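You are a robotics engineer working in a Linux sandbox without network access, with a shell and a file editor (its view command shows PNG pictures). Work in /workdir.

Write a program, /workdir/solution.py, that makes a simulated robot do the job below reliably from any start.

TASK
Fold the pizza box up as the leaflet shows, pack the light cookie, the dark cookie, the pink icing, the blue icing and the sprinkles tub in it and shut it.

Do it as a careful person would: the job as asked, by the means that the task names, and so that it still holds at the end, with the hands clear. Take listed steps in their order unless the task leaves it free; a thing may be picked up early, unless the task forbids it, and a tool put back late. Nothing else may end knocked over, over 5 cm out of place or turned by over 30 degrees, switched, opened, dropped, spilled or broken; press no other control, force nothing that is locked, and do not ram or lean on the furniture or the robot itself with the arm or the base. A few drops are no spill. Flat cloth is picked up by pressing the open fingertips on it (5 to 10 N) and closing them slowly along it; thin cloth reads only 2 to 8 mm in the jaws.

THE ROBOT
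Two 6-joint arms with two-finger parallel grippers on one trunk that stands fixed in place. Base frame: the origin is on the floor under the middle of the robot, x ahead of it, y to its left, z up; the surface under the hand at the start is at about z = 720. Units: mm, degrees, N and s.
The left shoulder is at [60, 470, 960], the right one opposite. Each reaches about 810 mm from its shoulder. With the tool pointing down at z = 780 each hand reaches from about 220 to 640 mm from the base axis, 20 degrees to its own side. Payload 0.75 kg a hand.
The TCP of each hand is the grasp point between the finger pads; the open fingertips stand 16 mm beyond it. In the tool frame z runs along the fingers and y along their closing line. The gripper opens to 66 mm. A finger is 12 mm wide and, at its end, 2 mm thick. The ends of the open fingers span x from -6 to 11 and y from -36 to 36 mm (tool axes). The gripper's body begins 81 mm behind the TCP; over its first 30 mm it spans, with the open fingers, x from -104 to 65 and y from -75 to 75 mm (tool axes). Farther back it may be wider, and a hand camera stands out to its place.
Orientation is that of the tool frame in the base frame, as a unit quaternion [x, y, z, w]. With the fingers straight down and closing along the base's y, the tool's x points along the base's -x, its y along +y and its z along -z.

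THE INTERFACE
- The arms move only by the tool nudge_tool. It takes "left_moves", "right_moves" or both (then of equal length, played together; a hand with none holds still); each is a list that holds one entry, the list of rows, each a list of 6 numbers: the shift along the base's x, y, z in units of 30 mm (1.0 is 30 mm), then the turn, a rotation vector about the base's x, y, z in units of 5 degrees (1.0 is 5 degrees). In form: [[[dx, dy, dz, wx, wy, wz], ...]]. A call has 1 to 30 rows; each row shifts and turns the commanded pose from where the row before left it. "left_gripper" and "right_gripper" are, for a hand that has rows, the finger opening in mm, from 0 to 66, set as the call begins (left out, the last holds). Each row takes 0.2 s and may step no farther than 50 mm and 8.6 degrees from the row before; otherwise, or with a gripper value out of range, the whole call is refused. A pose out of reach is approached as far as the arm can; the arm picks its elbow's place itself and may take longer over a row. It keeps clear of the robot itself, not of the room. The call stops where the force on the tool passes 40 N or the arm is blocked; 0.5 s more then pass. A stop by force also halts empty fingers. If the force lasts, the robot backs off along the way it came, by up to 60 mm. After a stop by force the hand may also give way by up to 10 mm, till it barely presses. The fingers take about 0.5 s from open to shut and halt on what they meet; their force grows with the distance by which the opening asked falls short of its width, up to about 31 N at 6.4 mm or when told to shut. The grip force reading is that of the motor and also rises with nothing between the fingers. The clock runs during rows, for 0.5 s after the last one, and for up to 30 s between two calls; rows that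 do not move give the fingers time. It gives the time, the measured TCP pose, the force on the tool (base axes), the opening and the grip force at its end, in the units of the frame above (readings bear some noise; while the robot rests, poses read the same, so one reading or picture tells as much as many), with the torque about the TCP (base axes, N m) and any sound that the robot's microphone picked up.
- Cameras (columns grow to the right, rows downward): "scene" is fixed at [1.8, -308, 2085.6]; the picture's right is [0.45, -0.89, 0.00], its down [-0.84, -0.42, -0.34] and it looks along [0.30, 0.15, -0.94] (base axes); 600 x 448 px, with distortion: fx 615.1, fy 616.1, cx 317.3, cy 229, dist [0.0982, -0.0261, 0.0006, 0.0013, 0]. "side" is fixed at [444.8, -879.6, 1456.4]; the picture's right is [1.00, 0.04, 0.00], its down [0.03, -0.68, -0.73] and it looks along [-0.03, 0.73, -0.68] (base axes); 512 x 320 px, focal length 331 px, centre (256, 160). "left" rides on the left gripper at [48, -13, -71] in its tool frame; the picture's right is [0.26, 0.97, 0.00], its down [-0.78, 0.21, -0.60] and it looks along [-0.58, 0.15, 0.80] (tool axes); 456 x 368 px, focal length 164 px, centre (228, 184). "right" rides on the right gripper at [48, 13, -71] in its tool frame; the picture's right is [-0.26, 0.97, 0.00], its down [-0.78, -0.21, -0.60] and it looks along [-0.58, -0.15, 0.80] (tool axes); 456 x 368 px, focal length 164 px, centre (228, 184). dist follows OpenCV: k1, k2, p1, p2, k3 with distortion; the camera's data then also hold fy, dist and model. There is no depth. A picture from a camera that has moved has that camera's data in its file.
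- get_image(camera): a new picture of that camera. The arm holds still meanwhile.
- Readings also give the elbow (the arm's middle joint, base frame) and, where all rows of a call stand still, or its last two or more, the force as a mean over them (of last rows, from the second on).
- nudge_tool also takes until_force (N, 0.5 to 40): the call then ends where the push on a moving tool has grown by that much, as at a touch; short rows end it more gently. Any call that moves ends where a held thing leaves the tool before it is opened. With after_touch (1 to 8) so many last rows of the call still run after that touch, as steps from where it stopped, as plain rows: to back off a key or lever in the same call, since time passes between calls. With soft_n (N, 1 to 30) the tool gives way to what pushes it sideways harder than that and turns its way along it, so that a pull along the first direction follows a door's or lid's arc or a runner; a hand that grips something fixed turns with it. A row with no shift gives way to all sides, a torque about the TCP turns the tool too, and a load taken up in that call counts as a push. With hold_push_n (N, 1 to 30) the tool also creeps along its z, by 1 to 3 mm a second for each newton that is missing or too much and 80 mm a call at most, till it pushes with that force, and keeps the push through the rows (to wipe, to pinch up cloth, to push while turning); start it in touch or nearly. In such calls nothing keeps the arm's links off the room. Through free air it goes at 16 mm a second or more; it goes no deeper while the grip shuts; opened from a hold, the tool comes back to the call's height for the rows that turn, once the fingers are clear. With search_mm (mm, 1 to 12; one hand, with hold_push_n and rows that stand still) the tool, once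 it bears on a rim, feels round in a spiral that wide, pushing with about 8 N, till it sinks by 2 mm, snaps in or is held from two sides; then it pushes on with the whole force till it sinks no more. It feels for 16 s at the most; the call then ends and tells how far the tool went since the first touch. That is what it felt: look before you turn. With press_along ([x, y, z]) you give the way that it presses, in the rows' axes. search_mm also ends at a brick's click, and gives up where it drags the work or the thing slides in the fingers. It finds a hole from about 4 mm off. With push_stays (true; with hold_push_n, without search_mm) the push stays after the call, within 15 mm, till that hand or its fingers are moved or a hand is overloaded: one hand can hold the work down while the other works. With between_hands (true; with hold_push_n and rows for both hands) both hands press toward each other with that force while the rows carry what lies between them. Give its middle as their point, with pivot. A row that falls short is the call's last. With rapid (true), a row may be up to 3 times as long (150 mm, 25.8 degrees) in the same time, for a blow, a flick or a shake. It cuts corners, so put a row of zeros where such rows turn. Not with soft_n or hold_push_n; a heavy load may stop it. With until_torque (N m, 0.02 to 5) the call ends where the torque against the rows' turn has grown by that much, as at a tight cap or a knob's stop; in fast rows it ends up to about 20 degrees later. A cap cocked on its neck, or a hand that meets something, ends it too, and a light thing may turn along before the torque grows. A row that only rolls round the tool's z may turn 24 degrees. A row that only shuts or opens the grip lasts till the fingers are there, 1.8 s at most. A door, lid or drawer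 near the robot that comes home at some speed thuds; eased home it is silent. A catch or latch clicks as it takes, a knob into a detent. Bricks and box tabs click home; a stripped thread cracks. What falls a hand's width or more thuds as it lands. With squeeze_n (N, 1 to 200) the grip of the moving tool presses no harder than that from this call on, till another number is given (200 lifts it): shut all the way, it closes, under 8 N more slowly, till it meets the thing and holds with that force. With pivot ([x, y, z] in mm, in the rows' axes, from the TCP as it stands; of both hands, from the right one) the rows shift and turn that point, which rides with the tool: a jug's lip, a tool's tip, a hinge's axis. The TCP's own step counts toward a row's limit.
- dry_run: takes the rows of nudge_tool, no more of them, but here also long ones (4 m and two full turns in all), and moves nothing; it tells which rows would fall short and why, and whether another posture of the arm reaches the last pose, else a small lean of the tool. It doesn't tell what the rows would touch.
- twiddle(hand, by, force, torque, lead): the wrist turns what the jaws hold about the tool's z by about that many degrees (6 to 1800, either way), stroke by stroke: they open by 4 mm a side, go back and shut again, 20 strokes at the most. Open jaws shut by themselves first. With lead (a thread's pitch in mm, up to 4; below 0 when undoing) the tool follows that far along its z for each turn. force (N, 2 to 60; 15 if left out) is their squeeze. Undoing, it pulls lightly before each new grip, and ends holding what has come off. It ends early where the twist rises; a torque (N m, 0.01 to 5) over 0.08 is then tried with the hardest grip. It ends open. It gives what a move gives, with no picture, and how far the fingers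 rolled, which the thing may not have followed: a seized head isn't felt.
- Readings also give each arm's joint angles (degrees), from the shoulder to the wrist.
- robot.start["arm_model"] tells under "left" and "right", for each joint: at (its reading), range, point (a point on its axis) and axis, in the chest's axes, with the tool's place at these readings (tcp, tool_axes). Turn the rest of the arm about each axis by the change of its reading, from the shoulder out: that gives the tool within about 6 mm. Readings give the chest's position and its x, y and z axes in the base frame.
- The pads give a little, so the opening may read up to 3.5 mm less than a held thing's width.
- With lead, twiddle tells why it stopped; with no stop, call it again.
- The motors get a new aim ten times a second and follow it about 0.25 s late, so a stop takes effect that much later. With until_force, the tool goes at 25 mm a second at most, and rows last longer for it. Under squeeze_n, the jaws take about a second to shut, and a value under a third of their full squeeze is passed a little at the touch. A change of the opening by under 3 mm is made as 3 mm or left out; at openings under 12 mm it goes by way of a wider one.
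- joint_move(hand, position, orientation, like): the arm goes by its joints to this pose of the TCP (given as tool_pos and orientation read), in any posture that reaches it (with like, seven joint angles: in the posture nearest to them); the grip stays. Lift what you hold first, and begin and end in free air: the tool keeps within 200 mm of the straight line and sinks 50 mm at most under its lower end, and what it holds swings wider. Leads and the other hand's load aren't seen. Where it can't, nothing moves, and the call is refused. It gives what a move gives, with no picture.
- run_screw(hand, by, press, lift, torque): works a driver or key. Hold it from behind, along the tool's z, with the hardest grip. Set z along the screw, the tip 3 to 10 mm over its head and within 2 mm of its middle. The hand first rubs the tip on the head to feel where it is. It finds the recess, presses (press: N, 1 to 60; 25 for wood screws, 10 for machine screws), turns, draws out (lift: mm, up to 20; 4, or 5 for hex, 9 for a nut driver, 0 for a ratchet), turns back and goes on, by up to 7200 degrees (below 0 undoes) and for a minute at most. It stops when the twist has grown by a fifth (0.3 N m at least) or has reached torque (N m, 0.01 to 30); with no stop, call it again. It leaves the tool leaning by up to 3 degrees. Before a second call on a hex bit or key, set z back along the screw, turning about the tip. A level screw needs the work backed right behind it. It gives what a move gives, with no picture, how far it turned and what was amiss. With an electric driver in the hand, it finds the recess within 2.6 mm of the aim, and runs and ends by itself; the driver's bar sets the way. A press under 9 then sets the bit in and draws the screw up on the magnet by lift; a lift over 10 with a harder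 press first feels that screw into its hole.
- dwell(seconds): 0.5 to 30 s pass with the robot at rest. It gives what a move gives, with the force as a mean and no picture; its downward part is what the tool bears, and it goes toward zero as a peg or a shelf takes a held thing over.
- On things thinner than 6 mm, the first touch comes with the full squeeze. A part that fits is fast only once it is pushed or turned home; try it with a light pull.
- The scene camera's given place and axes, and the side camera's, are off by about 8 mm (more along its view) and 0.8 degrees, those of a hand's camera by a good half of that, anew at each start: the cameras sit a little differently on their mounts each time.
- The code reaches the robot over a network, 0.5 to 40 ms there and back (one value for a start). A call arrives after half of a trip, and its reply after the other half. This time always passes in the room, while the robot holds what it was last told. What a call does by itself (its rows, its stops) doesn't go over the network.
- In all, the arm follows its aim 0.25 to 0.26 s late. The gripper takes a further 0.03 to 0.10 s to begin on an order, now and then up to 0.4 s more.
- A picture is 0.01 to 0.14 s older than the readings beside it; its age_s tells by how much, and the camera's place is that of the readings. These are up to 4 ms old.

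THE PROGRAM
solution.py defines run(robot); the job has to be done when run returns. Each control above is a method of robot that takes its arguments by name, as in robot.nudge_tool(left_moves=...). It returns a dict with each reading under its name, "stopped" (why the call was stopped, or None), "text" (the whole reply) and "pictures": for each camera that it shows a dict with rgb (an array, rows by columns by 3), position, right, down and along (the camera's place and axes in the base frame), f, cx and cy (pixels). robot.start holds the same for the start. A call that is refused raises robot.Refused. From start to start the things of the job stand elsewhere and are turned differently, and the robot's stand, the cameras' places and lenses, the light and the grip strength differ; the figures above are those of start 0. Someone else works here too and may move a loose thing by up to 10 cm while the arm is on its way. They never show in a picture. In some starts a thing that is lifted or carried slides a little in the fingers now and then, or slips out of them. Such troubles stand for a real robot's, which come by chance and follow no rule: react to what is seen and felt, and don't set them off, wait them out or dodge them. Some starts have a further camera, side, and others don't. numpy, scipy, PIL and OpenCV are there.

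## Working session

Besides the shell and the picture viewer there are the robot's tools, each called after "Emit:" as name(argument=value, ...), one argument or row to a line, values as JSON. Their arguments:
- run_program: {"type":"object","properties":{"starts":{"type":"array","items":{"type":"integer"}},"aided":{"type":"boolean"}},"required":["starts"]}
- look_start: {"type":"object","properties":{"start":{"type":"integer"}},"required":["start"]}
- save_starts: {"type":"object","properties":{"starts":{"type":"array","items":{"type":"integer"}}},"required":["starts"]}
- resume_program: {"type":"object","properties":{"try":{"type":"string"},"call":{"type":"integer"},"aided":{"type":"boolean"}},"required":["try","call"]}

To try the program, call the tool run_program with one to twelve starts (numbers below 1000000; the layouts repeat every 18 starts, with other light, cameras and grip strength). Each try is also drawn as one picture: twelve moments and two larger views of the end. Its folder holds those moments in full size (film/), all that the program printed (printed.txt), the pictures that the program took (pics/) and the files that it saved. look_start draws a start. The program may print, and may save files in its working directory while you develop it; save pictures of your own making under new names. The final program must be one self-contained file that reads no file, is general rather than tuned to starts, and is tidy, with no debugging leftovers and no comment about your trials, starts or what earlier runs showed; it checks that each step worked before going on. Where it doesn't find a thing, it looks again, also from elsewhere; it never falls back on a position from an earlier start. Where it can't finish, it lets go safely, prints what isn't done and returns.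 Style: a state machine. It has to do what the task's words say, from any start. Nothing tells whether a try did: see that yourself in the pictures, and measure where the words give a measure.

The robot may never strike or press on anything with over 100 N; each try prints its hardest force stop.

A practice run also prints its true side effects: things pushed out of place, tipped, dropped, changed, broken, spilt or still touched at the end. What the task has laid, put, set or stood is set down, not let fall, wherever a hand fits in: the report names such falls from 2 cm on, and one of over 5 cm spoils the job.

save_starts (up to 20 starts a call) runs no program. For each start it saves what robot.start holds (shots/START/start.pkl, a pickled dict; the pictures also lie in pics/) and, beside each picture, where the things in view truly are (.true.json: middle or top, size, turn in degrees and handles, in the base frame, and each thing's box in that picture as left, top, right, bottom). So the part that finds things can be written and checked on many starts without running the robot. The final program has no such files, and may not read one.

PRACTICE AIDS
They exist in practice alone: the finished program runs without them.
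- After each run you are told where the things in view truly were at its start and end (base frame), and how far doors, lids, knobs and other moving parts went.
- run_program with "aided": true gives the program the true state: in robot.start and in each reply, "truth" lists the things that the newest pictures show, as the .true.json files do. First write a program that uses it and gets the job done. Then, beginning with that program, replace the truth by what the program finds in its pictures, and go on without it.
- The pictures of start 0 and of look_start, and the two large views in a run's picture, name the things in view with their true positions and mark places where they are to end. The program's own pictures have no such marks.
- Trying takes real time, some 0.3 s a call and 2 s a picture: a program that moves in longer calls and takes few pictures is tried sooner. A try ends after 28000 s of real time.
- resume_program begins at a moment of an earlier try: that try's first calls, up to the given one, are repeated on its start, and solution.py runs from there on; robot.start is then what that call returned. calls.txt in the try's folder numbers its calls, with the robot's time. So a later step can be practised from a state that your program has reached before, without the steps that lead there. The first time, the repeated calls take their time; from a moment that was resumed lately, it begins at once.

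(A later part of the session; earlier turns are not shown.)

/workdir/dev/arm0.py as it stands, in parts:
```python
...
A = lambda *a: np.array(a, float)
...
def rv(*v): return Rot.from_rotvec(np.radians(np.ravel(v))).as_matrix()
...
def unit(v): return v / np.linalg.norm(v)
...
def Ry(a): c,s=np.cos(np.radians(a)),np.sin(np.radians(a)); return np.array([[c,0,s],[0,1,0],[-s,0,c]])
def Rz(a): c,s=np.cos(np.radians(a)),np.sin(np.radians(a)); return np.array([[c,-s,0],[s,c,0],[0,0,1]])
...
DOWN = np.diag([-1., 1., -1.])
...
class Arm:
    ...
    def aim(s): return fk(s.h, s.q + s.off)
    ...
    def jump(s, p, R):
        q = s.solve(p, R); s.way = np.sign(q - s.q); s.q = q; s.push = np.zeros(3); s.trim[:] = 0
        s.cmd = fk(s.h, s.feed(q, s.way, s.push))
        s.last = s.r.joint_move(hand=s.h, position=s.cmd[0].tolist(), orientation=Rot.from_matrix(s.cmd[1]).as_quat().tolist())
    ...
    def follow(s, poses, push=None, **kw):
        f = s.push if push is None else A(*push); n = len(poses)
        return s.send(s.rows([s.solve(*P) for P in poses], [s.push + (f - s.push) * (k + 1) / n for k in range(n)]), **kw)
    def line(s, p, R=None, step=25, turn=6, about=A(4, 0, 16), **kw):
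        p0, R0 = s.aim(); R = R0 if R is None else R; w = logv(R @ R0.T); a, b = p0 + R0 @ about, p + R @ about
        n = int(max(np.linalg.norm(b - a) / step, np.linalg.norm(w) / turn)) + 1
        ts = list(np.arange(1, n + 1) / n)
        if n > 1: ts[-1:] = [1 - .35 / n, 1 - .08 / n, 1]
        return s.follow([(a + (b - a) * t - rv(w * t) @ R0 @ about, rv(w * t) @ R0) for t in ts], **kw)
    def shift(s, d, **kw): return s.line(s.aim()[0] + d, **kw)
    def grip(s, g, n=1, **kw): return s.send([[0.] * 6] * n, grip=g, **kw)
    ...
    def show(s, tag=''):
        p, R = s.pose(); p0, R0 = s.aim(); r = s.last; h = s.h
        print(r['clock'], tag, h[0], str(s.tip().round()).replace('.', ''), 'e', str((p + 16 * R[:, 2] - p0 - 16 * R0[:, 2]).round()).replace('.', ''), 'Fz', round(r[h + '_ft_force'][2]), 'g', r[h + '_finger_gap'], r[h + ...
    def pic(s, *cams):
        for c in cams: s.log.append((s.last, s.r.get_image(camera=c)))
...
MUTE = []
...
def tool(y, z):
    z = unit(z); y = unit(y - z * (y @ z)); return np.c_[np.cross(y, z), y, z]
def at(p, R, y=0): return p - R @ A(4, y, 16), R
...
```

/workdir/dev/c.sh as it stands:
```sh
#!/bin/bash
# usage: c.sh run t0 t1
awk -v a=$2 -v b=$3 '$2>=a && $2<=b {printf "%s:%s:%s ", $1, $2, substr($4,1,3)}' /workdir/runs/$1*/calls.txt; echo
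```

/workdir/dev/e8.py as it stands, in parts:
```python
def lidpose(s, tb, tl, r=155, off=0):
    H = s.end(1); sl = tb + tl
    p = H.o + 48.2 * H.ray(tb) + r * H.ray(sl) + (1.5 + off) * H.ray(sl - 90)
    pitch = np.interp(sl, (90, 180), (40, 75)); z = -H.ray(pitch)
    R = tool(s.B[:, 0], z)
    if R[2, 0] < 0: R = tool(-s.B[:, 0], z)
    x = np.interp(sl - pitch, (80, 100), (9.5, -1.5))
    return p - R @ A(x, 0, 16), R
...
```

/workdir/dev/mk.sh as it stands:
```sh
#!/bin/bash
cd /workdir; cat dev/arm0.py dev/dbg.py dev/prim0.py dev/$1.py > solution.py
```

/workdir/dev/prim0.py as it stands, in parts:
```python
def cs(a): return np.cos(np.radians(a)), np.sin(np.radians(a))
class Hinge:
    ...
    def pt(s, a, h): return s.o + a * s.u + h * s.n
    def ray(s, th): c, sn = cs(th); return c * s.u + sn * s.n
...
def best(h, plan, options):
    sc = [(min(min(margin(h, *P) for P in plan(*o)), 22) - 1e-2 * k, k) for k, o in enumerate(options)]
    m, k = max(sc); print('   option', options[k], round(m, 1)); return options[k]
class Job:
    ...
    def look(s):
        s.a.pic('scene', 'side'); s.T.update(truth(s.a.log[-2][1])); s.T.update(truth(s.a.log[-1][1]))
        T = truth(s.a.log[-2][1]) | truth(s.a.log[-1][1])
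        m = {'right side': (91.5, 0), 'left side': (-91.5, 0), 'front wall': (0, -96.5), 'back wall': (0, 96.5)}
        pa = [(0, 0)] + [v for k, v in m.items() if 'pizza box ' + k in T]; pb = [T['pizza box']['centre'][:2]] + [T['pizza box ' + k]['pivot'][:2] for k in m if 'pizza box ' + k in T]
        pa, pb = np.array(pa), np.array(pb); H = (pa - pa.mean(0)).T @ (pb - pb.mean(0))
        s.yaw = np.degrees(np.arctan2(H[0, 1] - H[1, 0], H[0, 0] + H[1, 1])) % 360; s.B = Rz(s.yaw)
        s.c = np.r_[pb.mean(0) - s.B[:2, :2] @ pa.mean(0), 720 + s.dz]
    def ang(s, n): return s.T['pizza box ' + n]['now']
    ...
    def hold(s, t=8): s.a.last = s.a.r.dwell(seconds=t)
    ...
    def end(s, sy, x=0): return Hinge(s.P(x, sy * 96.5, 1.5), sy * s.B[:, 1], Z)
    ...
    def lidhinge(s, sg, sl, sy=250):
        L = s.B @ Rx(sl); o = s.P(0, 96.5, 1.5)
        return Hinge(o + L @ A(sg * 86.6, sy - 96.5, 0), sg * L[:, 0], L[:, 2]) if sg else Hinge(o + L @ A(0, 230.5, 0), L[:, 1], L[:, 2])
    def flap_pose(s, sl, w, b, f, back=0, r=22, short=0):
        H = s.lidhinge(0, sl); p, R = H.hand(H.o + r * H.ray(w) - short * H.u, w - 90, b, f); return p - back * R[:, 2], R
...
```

View /workdir/tmp/a.png

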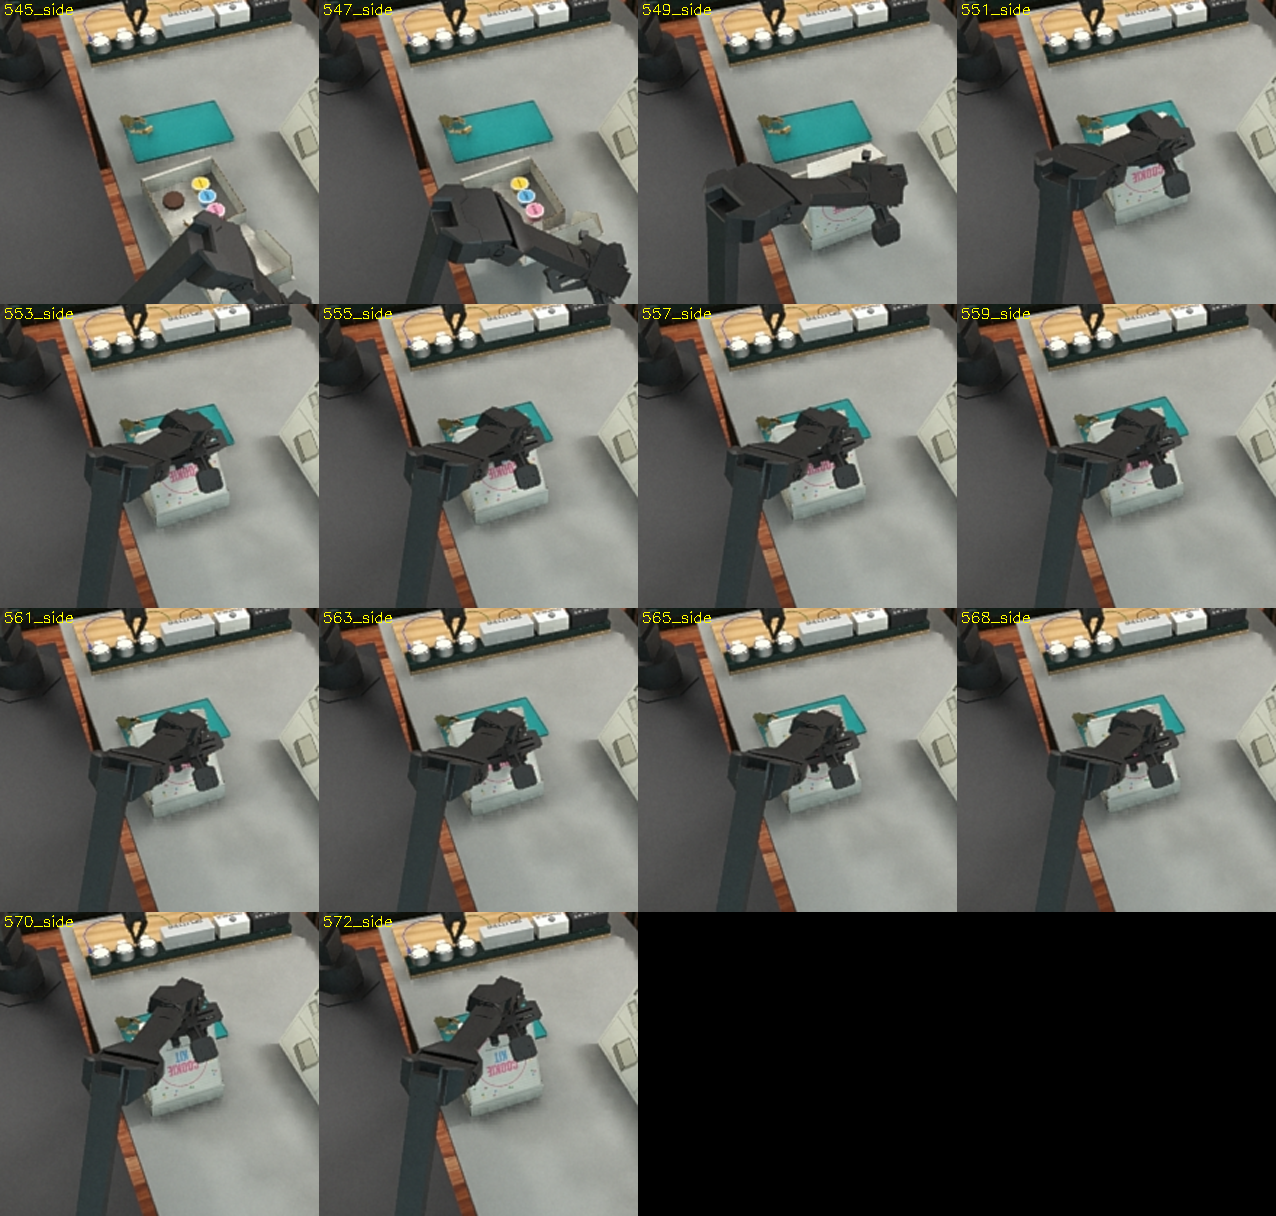

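```bash
cd /workdir && cat >> dev/e8.py <<'EOF'
def overfold(s, sg, top=160, r=28, far=58):
    a = s.a; s.look(); s0 = s.ang('back wall') + s.ang('lid') * .8
    def P(sl, w, f, up=0, out=0):
        H = s.lidhinge(sg, sl, 270); o = H.o + r * H.ray(w) + (1.5 + out) * H.ray(w - 90); i = H.pt(-far, 1.5) if sg else H.pt(-far, 1.5)
        y = unit(o - i); z = -np.cross(H.e, y); z = z if z[2] < 0 else -z
        p, R = at((o + i) / 2, tool(f * y, z)); return (p + up * H.n, R), np.linalg.norm(o - i)
    f, = best('right', lambda f: [P(s0, 80, f, 50)[0], P(0, 80, f)[0], P(0, top, f)[0]], [(1,), (-1,)])
    a.grip(66); a.jump(*P(s0, 84, f, 45, 3)[0]); a.line(*P(s0, 84, f, 0, 3)[0]); a.follow([P(t, 84, f, 0, 3)[0] for t in np.linspace(s0, 0, 7)]); a.follow([P(0, 84, f)[0]], push=-7 * Z); a.show('pin')
    for w in np.linspace(95, top, 7):
        Q, g = P(0, w, f); a.line(*Q, grip=g); a.pic('side'); a.show(round(w))
    s.hold(10)
    for w in (135, 110, 90):
        Q, g = P(0, w, f); a.line(*Q, grip=g)
    a.follow([P(t, 84, f, 0, 3)[0] for t in np.linspace(0, s0, 7)], push=0 * Z, grip=66); a.line(*P(s0, 84, f, 50, 3)[0]); a.pic('side'); a.show('up')
def run(robot):
    s = Job(robot); a = s.a; MUTE[:] = ['front', 'inner', 'side', 'ear', 'top']
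    overfold(s, 1); overfold(s, -1)
EOF
dev/mk.sh e8
```

```text
(no output)
```

Emit:
resume_program(
  try="038_start13",
  call=478,
  aided=true,
)

```text
start 13: the program crashed; ended at 826 s after 43 calls; force stops 0; side effects: kit cookie0 broken; kit box left dust is still touched; picture: runs/040_start13/film.png
truly, at the start (base frame, mm): pizza box middle [358.0, -161.0, 721.0], turned -180.0 degrees; light cookie middle [331.0, 256.0, 732.0], turned -92.0 degrees; pizza box inside top [358.0, -163.0, 723.0], turned -180.0 degrees; dark cookie middle [341.0, 179.0, 732.0], turned -72.0 degrees; pink icing middle [418.0, 253.0, 735.0], turned -92.0 degrees; blue icing middle [426.0, 176.0, 735.0], turned -92.0 degrees; sprinkles tub middle [500.0, 212.0, 735.0], turned -92.0 degrees; pizza box right front ear middle [242.0, -39.0, 721.0], turned to -0.0 degrees (shut 90.0, open 0.0); pizza box front wall middle [358.0, -40.0, 721.0], turned to -0.0 degrees (shut 90.0, open 0.0); pizza box wall top middle [358.0, -13.0, 721.0], turned to -0.0 degrees (shut 90.0, open 0.0); pizza box inner wall middle [358.0, 14.0, 721.0], turned to 0.0 degrees (shut 90.0, open 0.0); pizza box right side middle [243.0, -162.0, 721.0], turned to 0.0 degrees (shut 90.0, open 0.0); teal party tray middle [412.0, 215.0, 725.0], turned -92.0 degrees; pizza box left front ear middle [473.0, -38.0, 721.0], turned to -0.0 degrees (shut 90.0, open 0.0); pizza box left side middle [474.0, -161.0, 721.0], turned to 0.0 degrees (shut 90.0, open 0.0); pizza box right back ear middle [243.0, -282.0, 721.0], turned to 0.0 degrees (shut 90.0, open 0.0)
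truly, at the end (base frame, mm): pizza box middle [369.0, -59.0, 722.0], turned -174.0 degrees; light cookie middle [-10406.0, 14646.0, -59992.0], turned -92.0 degrees; pizza box inside top [369.0, -61.0, 723.0], turned -174.0 degrees; dark cookie middle [330.0, -28.0, 731.0], turned -69.0 degrees; pink icing middle [411.0, -100.0, 735.0], turned -90.0 degrees; blue icing middle [406.0, -53.0, 735.0], turned -90.0 degrees; sprinkles tub middle [404.0, -10.0, 735.0], turned -92.0 degrees; pizza box left lid wing middle [477.0, -289.0, 740.0], turned to 97.7 degrees (shut 90.0, open 0.0); pizza box lid middle [393.0, -294.0, 721.0], turned to 0.0 degrees (shut 90.0, open 0.0); pizza box lid flap middle [402.0, -387.0, 741.0], turned to 84.2 degrees (shut 90.0, open 0.0); pizza box right lid wing middle [300.0, -307.0, 739.0], turned to 67.6 degrees (shut 90.0, open 0.0); pizza box back wall middle [381.0, -179.0, 722.0], turned to -0.0 degrees (shut 90.0, open 0.0); pizza box left back ear middle [443.0, -146.0, 745.0], turned to 87.8 degrees (shut 90.0, open 0.0); pizza box right back ear middle [315.0, -158.0, 745.0], turned to 89.9 degrees (shut 90.0, open 0.0); pizza box left side middle [460.0, -50.0, 746.0], turned to 90.1 degrees (shut 90.0, open 0.0); pizza box right side middle [279.0, -68.0, 746.0], turned to 91.4 degrees (shut 90.0, open 0.0)
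truly, parts that move: pizza box right front ear turns from 90 (shut) to 0 (open) degrees: -0 at the start, -0 to -0 on the way, -0 at the end; pizza box front wall turns from 90 (shut) to 0 (open) degrees: -0 at the start, -0 to 89.4 on the way, 89.4 at the end; pizza box wall top turns from 90 (shut) to 0 (open) degrees: -0 at the start, -0 to 83.5 on the way, 83.5 at the end; pizza box inner wall turns from 90 (shut) to 0 (open) degrees: 0 at the start, 0 to 0 on the way, 0 at the end; pizza box right side turns from 90 (shut) to 0 (open) degrees: 0 at the start, 0 to 91.4 on the way, 91.4 at the end; pizza box left front ear turns from 90 (shut) to 0 (open) degrees: -0 at the start, -0 to -0 on the way, -0 at the end; pizza box left side turns from 90 (shut) to 0 (open) degrees: 0 at the start, 0 to 90.1 on the way, 90.1 at the end; pizza box right back ear turns from 90 (shut) to 0 (open) degrees: 0 at the start, 0 to 89.9 on the way, 89.9 at the end
 -59, 721] 186 t0 llw=80.9 lf=84.2 rlw=74.9
792.1 117 r [ 338 -334  738] e [-1 -0  0] Fz 9 g 51.6 0.1  | [367, -59, 721] 186 t0 llw=80.9 lf=84.2 rlw=74.9
793.3 128 r [ 341 -333  737] e [0 0 0] Fz 10 g 46.8 0.0  | [368, -59, 721] 186 t0 llw=80.9 lf=84.2 rlw=74.9
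794.6 138 r [ 343 -333  735] e [-0 -0  0] Fz -4 g 41.5 0.1  | [368, -59, 721] 186 t0 llw=80.9 lf=84.2 rlw=74.9
795.9 149 r [ 345 -333  733] e [-0 -0  1] Fz -5 g 37.2 0.0  | [368, -59, 721] 186 t0 bw=0.6 llw=80.9 l=-0.7 lf=84.2 rlw=74.9
797.1 160 r [ 346 -333  731] e [-0 -0  0] Fz -7 g 33.1 0.0  | [368, -59, 721] 186 t0 bw=0.6 llw=80.9 l=-0.8 lf=84.2 rlw=74.9
814.5 up r [ 328 -303  843] e [1 0 1] Fz -9 g 65.3 0.0  | [369, -59, 721] 186 t0 bw=0.6 llw=80.9 l=-0.8 lf=84.2 rlw=67.6
   option (-1,) 0.1
821.2 pin r [ 462 -321  748] e [ 7  1 10] Fz 0 g 66.0 1.8  | [369, -59, 722] 186 t0 llw=74.4 lf=84.2 rlw=67.6
822.5 95 r [ 459 -321  748] e [6 1 9] Fz 0 g 63.8 2.8  | [369, -59, 722] 186 t0 llw=81.2 lf=84.2 rlw=67.6
823.8 106 r [ 457 -321  749] e [ 7  1 10] Fz 0 g 58.8 3.6  | [369, -59, 722] 186 t0 llw=86.8 lf=84.2 rlw=67.6
824.5 117 r [ 455 -321  750] e [ 7  1 12] Fz 2 g 53.3 1.6  | [369, -59, 722] 186 t0 llw=93.5 lf=84.2 rlw=67.6
825.8 128 r [ 454 -322  750] e [ 9  1 14] Fz 8 g 48.5 3.8  | [369, -59, 722] 186 t0 llw=97.7 lf=84.2 rlw=67.6
Traceback (most recent call last):
  File "solution.py", line 384, in run
    overfold(s, 1); overfold(s, -1)
                    ~~~~~~~~^^^^^^^
  File "solution.py", line 377, in overfold
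    Q, g = P(0, w, f); a.line(*Q, grip=g); a.pic('side'); a.show(round(w))
                       ~~~~~~^^^^^^^^^^^^
  File "solution.py", line 96, in line
    return s.follow([(a + (b - a) * t - rv(w * t) @ R0 @ about, rv(w * t) @ R0) for t in ts], **kw)
           ~~~~~~~~^^^^^^^^^^^^^^^^^^^^^^^^^^^^^^^^^^^^^^^^^^^^^^^^^^^^^^^^^^^^^^^^^^^^^^^^^^^^^^^^
  File "solution.py", line 90, in follow
    return s.send(s.rows([s.solve(*P) for P in poses], [s.push + (f - s.push) * (k + 1) / n for k in range(n)]), **kw)
                          ~~~~~~~^^^^
  File "solution.py", line 65, in solve
    assert margin(s.h, p, R) > -3, (p, ik(s.h, p, R))
           ^^^^^^^^^^^^^^^^^^^^^^
AssertionError: (array([ 436.2, -319.6,  749.3]), array([ 26. ,  27.4, 126.5, -77.4,   8.8,   5.7]))
```

```bash
cd /workdir && python3 - <<'EOF'
s=open('dev/e8.py').read()
i=s.index('def overfold')
s=s[:i]+'''def overfold(s, sg, top=160, r=28, far=46):
    a = s.a; s.look(); s0 = s.ang('back wall') + s.ang('lid') * .8
    def P(sl, w, f, up=0, out=0):
        H = s.lidhinge(sg, sl, 270); o = H.o + r * H.ray(w) + (1.5 + out) * H.ray(w - 90); i = H.pt(-far - max(w - 120, 0) * .3, 1.5)
        y = unit(o - i); z = -np.cross(H.e, y); z = z if z[2] < 0 else -z
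        p, R = at((o + i) / 2, rv(y * f[1]) @ tool(f[0] * y, z)); return (p + up * H.n, R), np.linalg.norm(o - i)
    f, = best('right', lambda f: [P(s0, 80, f, 50)[0]] + [P(0, w, f)[0] for w in range(80, top, 10)], [((f, b),) for b in (0, 12, -12, 22, -22) for f in (1, -1)])
    a.grip(66); a.jump(*P(s0, 80, f, 45, 8)[0]); a.line(*P(s0, 80, f, 0, 8)[0]); a.follow([P(t, 80, f, 0, 8)[0] for t in np.linspace(s0, 0, 7)]); a.follow([P(0, 80, f, 0, 8)[0]], push=-7 * Z); a.show('pin')
    for w in np.linspace(90, top, 6):
        Q, g = P(0, w, f); a.line(*Q, grip=g)
    a.pic('side'); a.show(round(w)); s.hold(10)
    for w in (135, 110, 90):
        Q, g = P(0, w, f); a.line(*Q, grip=g)
    a.line(*P(0, 80, f, 0, 8)[0], grip=66); a.line(*P(0, 80, f, 70, 8)[0], push=0 * Z); a.pic('side'); a.show('up')
def lift(s, top=55):
    a = s.a; s.look(); s0 = s.ang('back wall') + s.ang('lid') * .8
    def plan(b, f): return [s.flap_pose(s0, 86, b, f, 50), s.flap_pose(s0, 86, b, f)] + [s.flap_pose(t, 90, b, f) for t in np.linspace(s0, top, 14)]
    b, f = best('right', plan, [(b, f) for b in (0, 12, -12, 22, -22) for f in (1, -1)]); Ps = plan(b, f)
    a.grip(36); a.jump(*Ps[0]); a.line(*Ps[1]); a.grip(0, 3); a.follow(Ps[2:]); s.hold(8); a.pic('side'); a.show('top')
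    a.follow(Ps[:6:-1]); a.grip(36, 2); a.shift(-60 * a.aim()[1][:, 2]); a.pic('side'); a.show('out')
def run(robot):
    s = Job(robot); a = s.a; MUTE[:] = ['front', 'inner', 'side', 'ear', 'top']
    overfold(s, 1); overfold(s, -1); lift(s); a.jump(A(420, -500, 1000), DOWN)
'''
open('dev/e8.py','w').write(s)
EOF
dev/mk.sh e8
```

```text
(no output)
```

Emit:
resume_program(
  try="038_start13",
  call=478,
  aided=true,
)

```text
start 13: the program ran to its end; ended at 868 s after 56 calls; force stops 0; side effects: kit cookie0 broken; picture: runs/041_start13/film.png
truly, at the start (base frame, mm): pizza box middle [358.0, -161.0, 721.0], turned -180.0 degrees; light cookie middle [331.0, 256.0, 732.0], turned -92.0 degrees; pizza box inside top [358.0, -163.0, 723.0], turned -180.0 degrees; dark cookie middle [341.0, 179.0, 732.0], turned -72.0 degrees; pink icing middle [418.0, 253.0, 735.0], turned -92.0 degrees; blue icing middle [426.0, 176.0, 735.0], turned -92.0 degrees; sprinkles tub middle [500.0, 212.0, 735.0], turned -92.0 degrees; pizza box right front ear middle [242.0, -39.0, 721.0], turned to -0.0 degrees (shut 90.0, open 0.0); pizza box front wall middle [358.0, -40.0, 721.0], turned to -0.0 degrees (shut 90.0, open 0.0); pizza box wall top middle [358.0, -13.0, 721.0], turned to -0.0 degrees (shut 90.0, open 0.0); pizza box inner wall middle [358.0, 14.0, 721.0], turned to 0.0 degrees (shut 90.0, open 0.0); pizza box right side middle [243.0, -162.0, 721.0], turned to 0.0 degrees (shut 90.0, open 0.0); teal party tray middle [412.0, 215.0, 725.0], turned -92.0 degrees; pizza box left front ear middle [473.0, -38.0, 721.0], turned to -0.0 degrees (shut 90.0, open 0.0); pizza box left side middle [474.0, -161.0, 721.0], turned to 0.0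 degrees (shut 90.0, open 0.0); pizza box right back ear middle [243.0, -282.0, 721.0], turned to 0.0 degrees (shut 90.0, open 0.0)
truly, at the end (base frame, mm): pizza box middle [370.0, -54.0, 721.0], turned -174.0 degrees; light cookie middle [-10406.0, 14646.0, -59992.0], turned -92.0 degrees; pizza box inside top [370.0, -55.0, 723.0], turned -174.0 degrees; dark cookie middle [330.0, -25.0, 731.0], turned -68.0 degrees; pink icing middle [412.0, -95.0, 734.0], turned -90.0 degrees; blue icing middle [407.0, -48.0, 734.0], turned -90.0 degrees; sprinkles tub middle [405.0, -6.0, 734.0], turned -91.0 degrees; pizza box lid flap middle [406.0, -379.0, 761.0], turned to 84.4 degrees (shut 90.0, open 0.0); teal party tray middle [413.0, 210.0, 725.0], turned -91.0 degrees; pizza box left lid wing middle [485.0, -280.0, 753.0], turned to 82.9 degrees (shut 90.0, open 0.0); pizza box right lid wing middle [307.0, -300.0, 753.0], turned to 82.4 degrees (shut 90.0, open 0.0); pizza box lid middle [396.0, -288.0, 734.0], turned to -1.7 degrees (shut 90.0, open 0.0); pizza box wall top middle [359.0, 39.0, 770.0], turned to 83.6 degrees (shut 90.0, open 0.0); pizza box front wall middle [359.0, 43.0, 746.0], turned to 89.4 degrees (shut 90.0, open 0.0); pizza box inner wall middle [360.0, 36.0, 747.0], turned to 95.5 degrees (shut 90.0, open 0.0); pizza box back wall middle [383.0, -173.0, 724.0], turned to 6.2 degrees (shut 90.0, open 0.0)
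truly, parts that move: pizza box right front ear turns from 90 (shut) to 0 (open) degrees: -0 at the start, -0 to -0 on the way, -0 at the end; pizza box front wall turns from 90 (shut) to 0 (open) degrees: -0 at the start, -0 to 89.4 on the way, 89.4 at the end; pizza box wall top turns from 90 (shut) to 0 (open) degrees: -0 at the start, -0 to 83.6 on the way, 83.6 at the end; pizza box inner wall turns from 90 (shut) to 0 (open) degrees: 0 at the start, 0 to 95.5 on the way, 95.5 at the end; pizza box right side turns from 90 (shut) to 0 (open) degrees: 0 at the start, 0 to 91.4 on the way, 91.4 at the end; pizza box left front ear turns from 90 (shut) to 0 (open) degrees: -0 at the start, -0 to -0 on the way, -0 at the end; pizza box left side turns from 90 (shut) to 0 (open) degrees: 0 at the start, 0 to 90.1 on the way, 90.1 at the end; pizza box right back ear turns from 90 (shut) to 0 (open) degrees: 0 at the start, 0 to 89.9 on the way, 89.8 at the end
restored /workdir/runs/038_start13/state.pkl 782.3
   option ((1, 0),) 22.0
788.7 pin r [ 321 -335  738] e [ 1 -0  0] Fz 9 g 65.5 0.0  | [367, -60, 721] 185 t0 bw=1.4 llw=80.9 l=-1.7 lf=84.2 rlw=82.1
795.9 160 r [ 345 -333  731] e [-1 -0  1] Fz -5 g 34.8 0.0  | [372, -55, 721] 191 t0 llw=80.9 lf=84.2 rlw=91.0
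812.9 up r [ 321 -335  808] e [1 0 0] Fz -10 g 66.0 0.0  | [373, -55, 721] 191 t0 llw=80.9 l=-0.6 lf=84.2 rlw=82.5
   option ((-1, -22),) 21.9
819.4 pin r [ 494 -306  741] e [3 2 3] Fz 12 g 66.0 0.1  | [373, -55, 722] 191 t0 llw=80.9 lf=84.2 rlw=82.5
826.6 160 r [ 469 -311  733] e [3 2 2] Fz 9 g 34.3 0.1  | [367, -52, 722] 185 t0 llw=91.4 lf=84.2 rlw=82.4
843.9 up r [ 492 -308  808] e [ 1  0 -0] Fz -9 g 66.0 0.0  | [368, -53, 721] 186 t0 llw=82.9 l=-0.6 lf=84.2 rlw=82.4
   option (0, -1) 16.0
861.1 top r [ 392 -261  925] e [ 0  2 -0] Fz 1 g 1.9 32.4  | [369, -53, 722] 186 t0 bw=48.1 llw=82.9 l=9.0 lf=87.6 rlw=82.4
866.2 out r [ 400 -332  884] e [1 1 0] Fz -9 g 35.8 0.0  | [370, -54, 721] 186 t0 bw=6.2 llw=82.9 l=-1.7 lf=84.4 rlw=82.4
```

```bash
cd /workdir && python3 - <<'EOF'
s=open('dev/e8.py').read()
s=s.replace("push=-7 * Z); a.show('pin')","push=-18 * Z); a.show('pin')")
s=s.replace("""        Q, g = P(0, w, f); a.line(*Q, grip=g)
    a.pic('side'); a.show(round(w)); s.hold(10)""","""        Q, g = P(0, w, f); a.line(*Q, grip=g); a.show(round(w))
    a.pic('side'); s.hold(10)""")
s=s.replace("def lift(s, top=55)","def lift(s, top=70)").replace("s.hold(8); a.pic('side'); a.show('top')","s.hold(12); a.pic('side'); a.show('top')").replace("a.follow(Ps[:6:-1]); a.grip(36, 2);","a.follow(Ps[:9:-1]); a.show('back'); a.grip(50, 2); a.show('open');")
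s=s.replace("a.pic('side'); a.show('out')","a.pic('side'); a.show('out'); s.hold(5); a.show('5s')")
open('dev/e8.py','w').write(s)
EOF
dev/mk.sh e8
```

```text
(no output)
```

Emit:
resume_program(
  try="038_start13",
  call=478,
  aided=true,
)

```text
start 13: the program ran to its end; ended at 877 s after 57 calls; force stops 0; side effects: kit cookie0 broken; picture: runs/042_start13/film.png
truly, at the start (base frame, mm): pizza box middle [358.0, -161.0, 721.0], turned -180.0 degrees; light cookie middle [331.0, 256.0, 732.0], turned -92.0 degrees; pizza box inside top [358.0, -163.0, 723.0], turned -180.0 degrees; dark cookie middle [341.0, 179.0, 732.0], turned -72.0 degrees; pink icing middle [418.0, 253.0, 735.0], turned -92.0 degrees; blue icing middle [426.0, 176.0, 735.0], turned -92.0 degrees; sprinkles tub middle [500.0, 212.0, 735.0], turned -92.0 degrees; pizza box right front ear middle [242.0, -39.0, 721.0], turned to -0.0 degrees (shut 90.0, open 0.0); pizza box front wall middle [358.0, -40.0, 721.0], turned to -0.0 degrees (shut 90.0, open 0.0); pizza box wall top middle [358.0, -13.0, 721.0], turned to -0.0 degrees (shut 90.0, open 0.0); pizza box inner wall middle [358.0, 14.0, 721.0], turned to 0.0 degrees (shut 90.0, open 0.0); pizza box right side middle [243.0, -162.0, 721.0], turned to 0.0 degrees (shut 90.0, open 0.0); teal party tray middle [412.0, 215.0, 725.0], turned -92.0 degrees; pizza box left front ear middle [473.0, -38.0, 721.0], turned to -0.0 degrees (shut 90.0, open 0.0); pizza box left side middle [474.0, -161.0, 721.0], turned to 0.0 degrees (shut 90.0, open 0.0); pizza box right back ear middle [243.0, -282.0, 721.0], turned to 0.0 degrees (shut 90.0, open 0.0)
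truly, at the end (base frame, mm): pizza box middle [371.0, -54.0, 721.0], turned -175.0 degrees; light cookie middle [-10406.0, 14646.0, -59992.0], turned -92.0 degrees; pizza box inside top [372.0, -56.0, 723.0], turned -175.0 degrees; dark cookie middle [331.0, -25.0, 731.0], turned -69.0 degrees; pink icing middle [414.0, -97.0, 734.0], turned -91.0 degrees; blue icing middle [409.0, -50.0, 734.0], turned -91.0 degrees; sprinkles tub middle [407.0, -7.0, 734.0], turned -92.0 degrees; pizza box lid flap middle [402.0, -379.0, 768.0], turned to 84.4 degrees (shut 90.0, open 0.0); teal party tray middle [413.0, 210.0, 725.0], turned -91.0 degrees; pizza box left lid wing middle [483.0, -281.0, 757.0], turned to 82.9 degrees (shut 90.0, open 0.0); pizza box right lid wing middle [305.0, -298.0, 757.0], turned to 82.4 degrees (shut 90.0, open 0.0); pizza box lid middle [394.0, -289.0, 739.0], turned to -2.7 degrees (shut 90.0, open 0.0); pizza box wall top middle [362.0, 39.0, 770.0], turned to 83.6 degrees (shut 90.0, open 0.0); pizza box front wall middle [362.0, 42.0, 746.0], turned to 89.4 degrees (shut 90.0, open 0.0); pizza box inner wall middle [363.0, 35.0, 747.0], turned to 95.5 degrees (shut 90.0, open 0.0); pizza box back wall middle [383.0, -174.0, 725.0], turned to 8.8 degrees (shut 90.0, open 0.0)
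truly, parts that move: pizza box right front ear turns from 90 (shut) to 0 (open) degrees: -0 at the start, -0 to -0 on the way, -0 at the end; pizza box front wall turns from 90 (shut) to 0 (open) degrees: -0 at the start, -0 to 89.4 on the way, 89.4 at the end; pizza box wall top turns from 90 (shut) to 0 (open) degrees: -0 at the start, -0 to 83.6 on the way, 83.6 at the end; pizza box inner wall turns from 90 (shut) to 0 (open) degrees: 0 at the start, 0 to 95.5 on the way, 95.5 at the end; pizza box right side turns from 90 (shut) to 0 (open) degrees: 0 at the start, 0 to 91.4 on the way, 91.4 at the end; pizza box left front ear turns from 90 (shut) to 0 (open) degrees: -0 at the start, -0 to -0 on the way, -0 at the end; pizza box left side turns from 90 (shut) to 0 (open) degrees: 0 at the start, 0 to 90.1 on the way, 90.1 at the end; pizza box right back ear turns from 90 (shut) to 0 (open) degrees: 0 at the start, 0 to 89.9 on the way, 89.8 at the end
s/038_start13/state.pkl 782.3
   option ((1, 0),) 22.0
788.7 pin r [ 321 -335  737] e [ 1 -0 -1] Fz 16 g 64.8 0.0  | [367, -60, 722] 185 t0 llw=80.9 lf=84.2 rlw=82.1
790.1 90 r [ 324 -335  739] e [-2 -0 -0] Fz 17 g 53.0 0.1  | [367, -60, 722] 185 t0 llw=80.9 lf=84.2 rlw=93.2
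790.8 104 r [ 328 -334  739] e [-2  0  0] Fz 15 g 46.8 0.0  | [368, -59, 722] 186 t0 llw=80.9 lf=84.2 rlw=101.8
792.0 118 r [ 331 -334  738] e [-2  0  0] Fz 17 g 40.3 0.1  | [368, -59, 722] 186 t0 llw=80.9 lf=84.2 rlw=108.6
793.3 132 r [ 337 -333  736] e [-0  1  0] Fz 0 g 36.7 0.0  | [370, -58, 722] 187 t0 llw=80.9 lf=84.2 rlw=111.9
794.6 146 r [ 341 -333  733] e [-1  0 -0] Fz 0 g 33.4 0.1  | [371, -57, 722] 189 t0 llw=80.9 lf=84.2 rlw=107.5
796.0 160 r [ 344 -333  731] e [-2 -0 -0] Fz 0 g 33.6 0.0  | [372, -56, 722] 189 t0 llw=80.9 lf=84.2 rlw=101.5
812.9 up r [ 321 -335  808] e [ 1 -0  0] Fz -9 g 66.0 0.1  | [372, -56, 721] 189 t0 llw=80.9 l=-0.6 lf=84.2 rlw=82.5
   option ((-1, -22),) 21.9
819.5 pin r [ 488 -310  740] e [3 2 2] Fz 16 g 65.8 0.0  | [373, -56, 722] 190 t0 llw=80.9 lf=84.2 rlw=82.5
820.8 90 r [ 481 -311  741] e [1 2 2] Fz -1 g 54.2 0.1  | [372, -56, 722] 189 t0 llw=90.9 lf=84.2 rlw=82.5
822.0 104 r [ 477 -312  740] e [1 1 2] Fz -2 g 47.5 0.1  | [371, -55, 722] 188 t0 llw=97.6 lf=84.2 rlw=82.5
823.3 118 r [ 474 -312  739] e [1 1 1] Fz 16 g 40.8 0.1  | [370, -55, 722] 187 t0 llw=100.2 lf=84.2 rlw=82.5
824.0 132 r [ 470 -312  738] e [2 2 2] Fz 0 g 37.2 0.1  | [369, -55, 722] 187 t0 llw=103.6 lf=84.2 rlw=82.5
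825.3 146 r [ 466 -313  735] e [2 2 2] Fz 2 g 33.6 0.1  | [368, -54, 722] 186 t0 llw=104.6 lf=84.2 rlw=82.5
826.7 160 r [ 464 -313  732] e [4 2 2] Fz 12 g 33.4 0.1  | [367, -54, 722] 185 t0 llw=99.3 lf=84.2 rlw=82.5
843.4 up r [ 486 -311  808] e [ 0  0 -0] Fz -9 g 66.0 0.0  | [370, -54, 721] 186 t0 llw=82.9 l=-0.6 lf=84.2 rlw=82.4
   option (12, -1) 5.4
864.6 top r [ 385 -206  947] e [-0  2 -1] Fz 1 g 1.9 33.2  | [367, -36, 725] 185 t2 bw=54.6 llw=82.9 l=10.6 lf=91.9 rlw=82.4
866.4 back r [ 396 -302  897] e [ 0  1 -1] Fz -5 g 1.9 33.2  | [371, -54, 721] 185 t0 bw=39.3 llw=82.9 l=5.0 lf=88.4 rlw=82.4
867.7 open r [ 396 -303  897] e [ 0  0 -1] Fz -3 g 49.9 0.0  | [371, -54, 721] 185 t0 bw=8.8 llw=82.9 l=-2.7 lf=84.4 rlw=82.4
869.3 out r [ 379 -263  941] e [-0  1  0] Fz -8 g 49.9 0.0  | [371, -54, 721] 185 t0 bw=8.8 llw=82.9 l=-2.7 lf=84.4 rlw=82.4
874.8 5s r [ 379 -262  943] e [-0  2  2] Fz -5 g 49.9 0.2  | [371, -54, 721] 185 t0 bw=8.8 llw=82.9 l=-2.7 lf=84.4 rlw=82.4
```

```bash
cd /workdir && dev/c.sh 039 790 797 && python3 - <<'EOF'
s=open('dev/e8.py').read()
i=s.index('def overfold')
s=s[:s.index('def run')]+'''
def lidframe(s, tb, tl):
    H = s.end(1); return H.o + 48.2 * H.ray(tb), np.c_[s.B[:, 0], H.ray(tb + tl), H.ray(tb + tl + 90)]
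def fork(s, tl, out, d=18, x0=46, tb=90, sy=140):
    o, L = lidframe(s, tb, tl); Ap, Bp = o + L @ A(x0, sy, -1.5), o + L @ A(88.1 + out, sy, d)
    y = unit(Bp - Ap); R = tool(y, np.cross(y, L[:, 1]) * np.sign(np.cross(y, L[:, 1]) @ L[:, 2]))
    if R[:, 0] @ L[:, 1] < 0: R = R @ Rz(180)
    return at((Ap + Bp) / 2, R), np.linalg.norm(Bp - Ap)
def rod(s, p, yaw=15, pitch=28):
    z = s.B @ Rz(-yaw) @ A(0, *cs(-pitch)); R = tool(np.cross(z, Z), z)
    if R[2, 0] < 0: R = R @ Rz(180)
    return at(p, R)
def run(robot):
    s = Job(robot); a, b = s.a, s.b; MUTE[:] = ['front', 'inner', 'side', 'ear', 'top']
    s.look(); a.line(*lidpose(s, 90, 30, 140)); a.show('30')
    a.grip(62); P, g = fork(s, 30, 14, 0, 42); a.line(*P); a.pic('side'); a.show('ridge')
    P, g = fork(s, 33, 14); a.line(*P, grip=g); s.look()
    def W(tl, x): o, L = lidframe(s, 90, tl); return rod(s, o + L @ A(-x, 115, 28))
    b.grip(0, squeeze_n=200); P = W(34, 108); b.jump(P[0] - 60 * P[1][:, 2], P[1]); b.line(*P); b.pic('left', 'side'); b.show('rod')
    b.line(*W(35, 90)); P, g = fork(s, 35, -1); a.line(*P, grip=g); b.pic('left', 'side'); a.show('in'); b.show('in')
    for tl in (40, 45, 50, 56):
        b.line(*W(tl, 90)); a.line(*fork(s, tl, -1)[0]); a.pic('side'); a.show(tl)
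    b.pic('left'); b.line(*W(56, 108)); b.shift(-90 * b.aim()[1][:, 2]); b.pic('left', 'side'); b.show('out')
'''
open('dev/e9.py','w').write(s)
EOF
dev/mk.sh e9
```

```text
bash: dev/c.sh: Permission denied
cat: dev/e9.py: No such file or directory
```

```bash
cd /workdir && chmod +x dev/*.sh && dev/c.sh 039 790 797 && python3 - <<'EOF'
s=open('dev/e8.py').read()
s=s[:s.index('def overfold')]
s=s[:s.index('def run')]+'''
def lidframe(s, tb, tl):
    H = s.end(1); return H.o + 48.2 * H.ray(tb), np.c_[s.B[:, 0], H.ray(tb + tl), H.ray(tb + tl + 90)]
def fork(s, tl, out, d=18, x0=46, tb=90, sy=140):
    o, L = lidframe(s, tb, tl); Ap, Bp = o + L @ A(x0, sy, -1.5), o + L @ A(88.1 + out, sy, d)
    y = unit(Bp - Ap); R = tool(y, np.cross(y, L[:, 1]) * np.sign(np.cross(y, L[:, 1]) @ L[:, 2]))
    if R[:, 0] @ L[:, 1] < 0: R = R @ Rz(180)
    return at((Ap + Bp) / 2, R), np.linalg.norm(Bp - Ap)
def rod(s, p, yaw=15, pitch=28):
    z = s.B @ Rz(-yaw) @ A(0, *cs(-pitch)); R = tool(np.cross(z, Z), z)
    if R[2, 0] < 0: R = R @ Rz(180)
    return at(p, R)
def run(robot):
    s = Job(robot); a, b = s.a, s.b; MUTE[:] = ['front', 'inner', 'side', 'ear', 'top']
    s.look(); a.line(*lidpose(s, 90, 30, 140)); a.show('30')
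    a.grip(62); P, g = fork(s, 30, 14, 0, 42); a.line(*P); a.pic('side'); a.show('ridge')
    P, g = fork(s, 33, 14); a.line(*P, grip=g); s.look()
    def W(tl, x): o, L = lidframe(s, 90, tl); return rod(s, o + L @ A(-x, 115, 28))
    b.grip(0, squeeze_n=200); P = W(34, 108); b.jump(P[0] - 60 * P[1][:, 2], P[1]); b.line(*P); b.pic('left', 'side'); b.show('rod')
    b.line(*W(35, 90)); P, g = fork(s, 35, -1); a.line(*P, grip=g); b.pic('left', 'side'); a.show('in'); b.show('in')
    for tl in (40, 45, 50, 56):
        b.line(*W(tl, 90)); a.line(*fork(s, tl, -1)[0]); a.pic('side'); a.show(tl)
    b.pic('left'); b.line(*W(56, 108)); b.shift(-90 * b.aim()[1][:, 2]); b.pic('left', 'side'); b.show('out')
'''
open('dev/e9.py','w').write(s)
EOF
dev/mk.sh e9
```

```text
487:790.5:nud 488:790.5:get 489:793.0:nud 490:793.0:get 491:794.6:nud 492:794.6:get 493:795.3:nud 494:795.4:get 495:796.1:nud 496:796.1:get 497:796.9:nud 498:796.9:get 
```

Emit:
resume_program(
  try="039_start13",
  call=491,
  aided=true,
)

```text
start 13: the program crashed; ended at 806 s after 15 calls; force stops 0; side effects: kit cookie0 broken; kit box lid is still touched; kit box left dust is still touched; picture: runs/043_start13/film.png
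truly, at the start (base frame, mm): pizza box middle [358.0, -161.0, 721.0], turned -180.0 degrees; light cookie middle [331.0, 256.0, 732.0], turned -92.0 degrees; pizza box inside top [358.0, -163.0, 723.0], turned -180.0 degrees; dark cookie middle [341.0, 179.0, 732.0], turned -72.0 degrees; pink icing middle [418.0, 253.0, 735.0], turned -92.0 degrees; blue icing middle [426.0, 176.0, 735.0], turned -92.0 degrees; sprinkles tub middle [500.0, 212.0, 735.0], turned -92.0 degrees; pizza box right front ear middle [242.0, -39.0, 721.0], turned to -0.0 degrees (shut 90.0, open 0.0); pizza box front wall middle [358.0, -40.0, 721.0], turned to -0.0 degrees (shut 90.0, open 0.0); pizza box wall top middle [358.0, -13.0, 721.0], turned to -0.0 degrees (shut 90.0, open 0.0); pizza box inner wall middle [358.0, 14.0, 721.0], turned to 0.0 degrees (shut 90.0, open 0.0); pizza box right side middle [243.0, -162.0, 721.0], turned to 0.0 degrees (shut 90.0, open 0.0); teal party tray middle [412.0, 215.0, 725.0], turned -92.0 degrees; pizza box left front ear middle [473.0, -38.0, 721.0], turned to -0.0 degrees (shut 90.0, open 0.0); pizza box left side middle [474.0, -161.0, 721.0], turned to 0.0 degrees (shut 90.0, open 0.0); pizza box right back ear middle [243.0, -282.0, 721.0], turned to 0.0 degrees (shut 90.0, open 0.0)
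truly, at the end (base frame, mm): pizza box middle [352.0, 29.0, 722.0], turned -180.0 degrees; light cookie middle [-10406.0, 14646.0, -59992.0], turned -92.0 degrees; sprinkles tub middle [392.0, 75.0, 734.0], turned -97.0 degrees; pizza box left lid wing middle [441.0, -3.0, 842.0], turned to 85.7 degrees (shut 90.0, open 0.0); pizza box right lid wing middle [262.0, -4.0, 842.0], turned to 82.0 degrees (shut 90.0, open 0.0); pizza box lid middle [352.0, -21.0, 849.0], turned to 29.7 degrees (shut 90.0, open 0.0); pizza box lid flap middle [352.0, 43.0, 920.0], turned to 84.2 degrees (shut 90.0, open 0.0); pizza box left side middle [443.0, 30.0, 746.0], turned to 90.1 degrees (shut 90.0, open 0.0); pizza box right side middle [261.0, 28.0, 746.0], turned to 91.4 degrees (shut 90.0, open 0.0); pizza box wall top middle [351.0, 123.0, 770.0], turned to 83.5 degrees (shut 90.0, open 0.0); pizza box right back ear middle [289.0, -65.0, 745.0], turned to 90.0 degrees (shut 90.0, open 0.0); pizza box inner wall middle [351.0, 119.0, 747.0], turned to 95.5 degrees (shut 90.0, open 0.0); pizza box front wall middle [351.0, 126.0, 746.0], turned to 89.4 degrees (shut 90.0, open 0.0); pizza box back wall middle [353.0, -67.0, 746.0], turned to 90.5 degrees (shut 90.0, open 0.0); teal party tray middle [414.0, 213.0, 725.0], turned -91.0 degrees; box leaflet middle [764.0, -90.0, 853.0], turned -90.0 degrees
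truly, parts that move: pizza box right front ear turns from 90 (shut) to 0 (open) degrees: -0 at the start, -0 to -0 on the way, -0 at the end; pizza box front wall turns from 90 (shut) to 0 (open) degrees: -0 at the start, -0 to 89.4 on the way, 89.4 at the end; pizza box wall top turns from 90 (shut) to 0 (open) degrees: -0 at the start, -0 to 83.5 on the way, 83.5 at the end; pizza box inner wall turns from 90 (shut) to 0 (open) degrees: 0 at the start, 0 to 95.5 on the way, 95.5 at the end; pizza box right side turns from 90 (shut) to 0 (open) degrees: 0 at the start, 0 to 91.4 on the way, 91.4 at the end; pizza box left front ear turns from 90 (shut) to 0 (open) degrees: -0 at the start, -0 to -0 on the way, -0 at the end; pizza box left side turns from 90 (shut) to 0 (open) degrees: 0 at the start, 0 to 90.1 on the way, 90.1 at the end; pizza box right back ear turns from 90 (shut) to 0 (open) degrees: 0 at the start, 0 to 90 on the way, 90 at the end
restored /workdir/runs/039_start13/state.pkl 794.6
796.2 30 r [363  -9 891] e [ 2 -0 -0] Fz -4 g 29.8 0.1  | [357, 26, 721] 182 t0 bw=89.4 llw=80.8 l=29.2 lf=84.2 rlw=82.0
798.8 ridge r [289  -8 896] e [1 0 2] Fz -6 g 61.9 0.1  | [355, 26, 721] 182 t0 bw=89.4 llw=80.8 l=28.9 lf=84.2 rlw=82.0
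805.2 rod l [464  21 852] e [ 0 -0 -0] Fz 5 g 0.0 25.5  | [355, 26, 721] 182 t0 llw=80.8 l=30.9 lf=84.2 rlw=82.0
Traceback (most recent call last):
  File "solution.py", line 374, in run
    b.line(*W(35, 90)); P, g = fork(s, 35, -1); a.line(*P, grip=g); b.pic('left', 'side'); a.show('in'); b.show('in')
                                                ~~~~~~^^^^^^^^^^^^
  File "solution.py", line 96, in line
    return s.follow([(a + (b - a) * t - rv(w * t) @ R0 @ about, rv(w * t) @ R0) for t in ts], **kw)
           ~~~~~~~~^^^^^^^^^^^^^^^^^^^^^^^^^^^^^^^^^^^^^^^^^^^^^^^^^^^^^^^^^^^^^^^^^^^^^^^^^^^^^^^^
  File "solution.py", line 90, in follow
    return s.send(s.rows([s.solve(*P) for P in poses], [s.push + (f - s.push) * (k + 1) / n for k in range(n)]), **kw)
                          ~~~~~~~^^^^
  File "solution.py", line 65, in solve
    assert margin(s.h, p, R) > -3, (p, ik(s.h, p, R))
           ^^^^^^^^^^^^^^^^^^^^^^
AssertionError: (array([282.5,  -1.7, 888. ]), array([  65.1,   19.5,  120.9, -176.2,   19.3,  -18.7]))
```

```bash
cd /workdir && python3 - <<'EOF'
s=open('dev/e9.py').read()
s=s.replace("""    if R[:, 0] @ L[:, 1] < 0: R = R @ Rz(180)
""","""    if R[:, 0] @ L[:, 1] < 0: R = R @ Rz(180)
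    R = R @ Ry(-np.interp(tl, (30, 60), (28, 5)))
""")
s=s.replace("b.line(*W(35, 90)); P, g = fork(s, 35, -1); a.line(*P, grip=g);","P, g = fork(s, 35, 3); a.line(*P, grip=g); b.line(*W(35, 90));  P, g = fork(s, 35, -1); a.line(*P, grip=g);")
open('dev/e9.py','w').write(s)
EOF
dev/mk.sh e9
```

```text
(no output)
```

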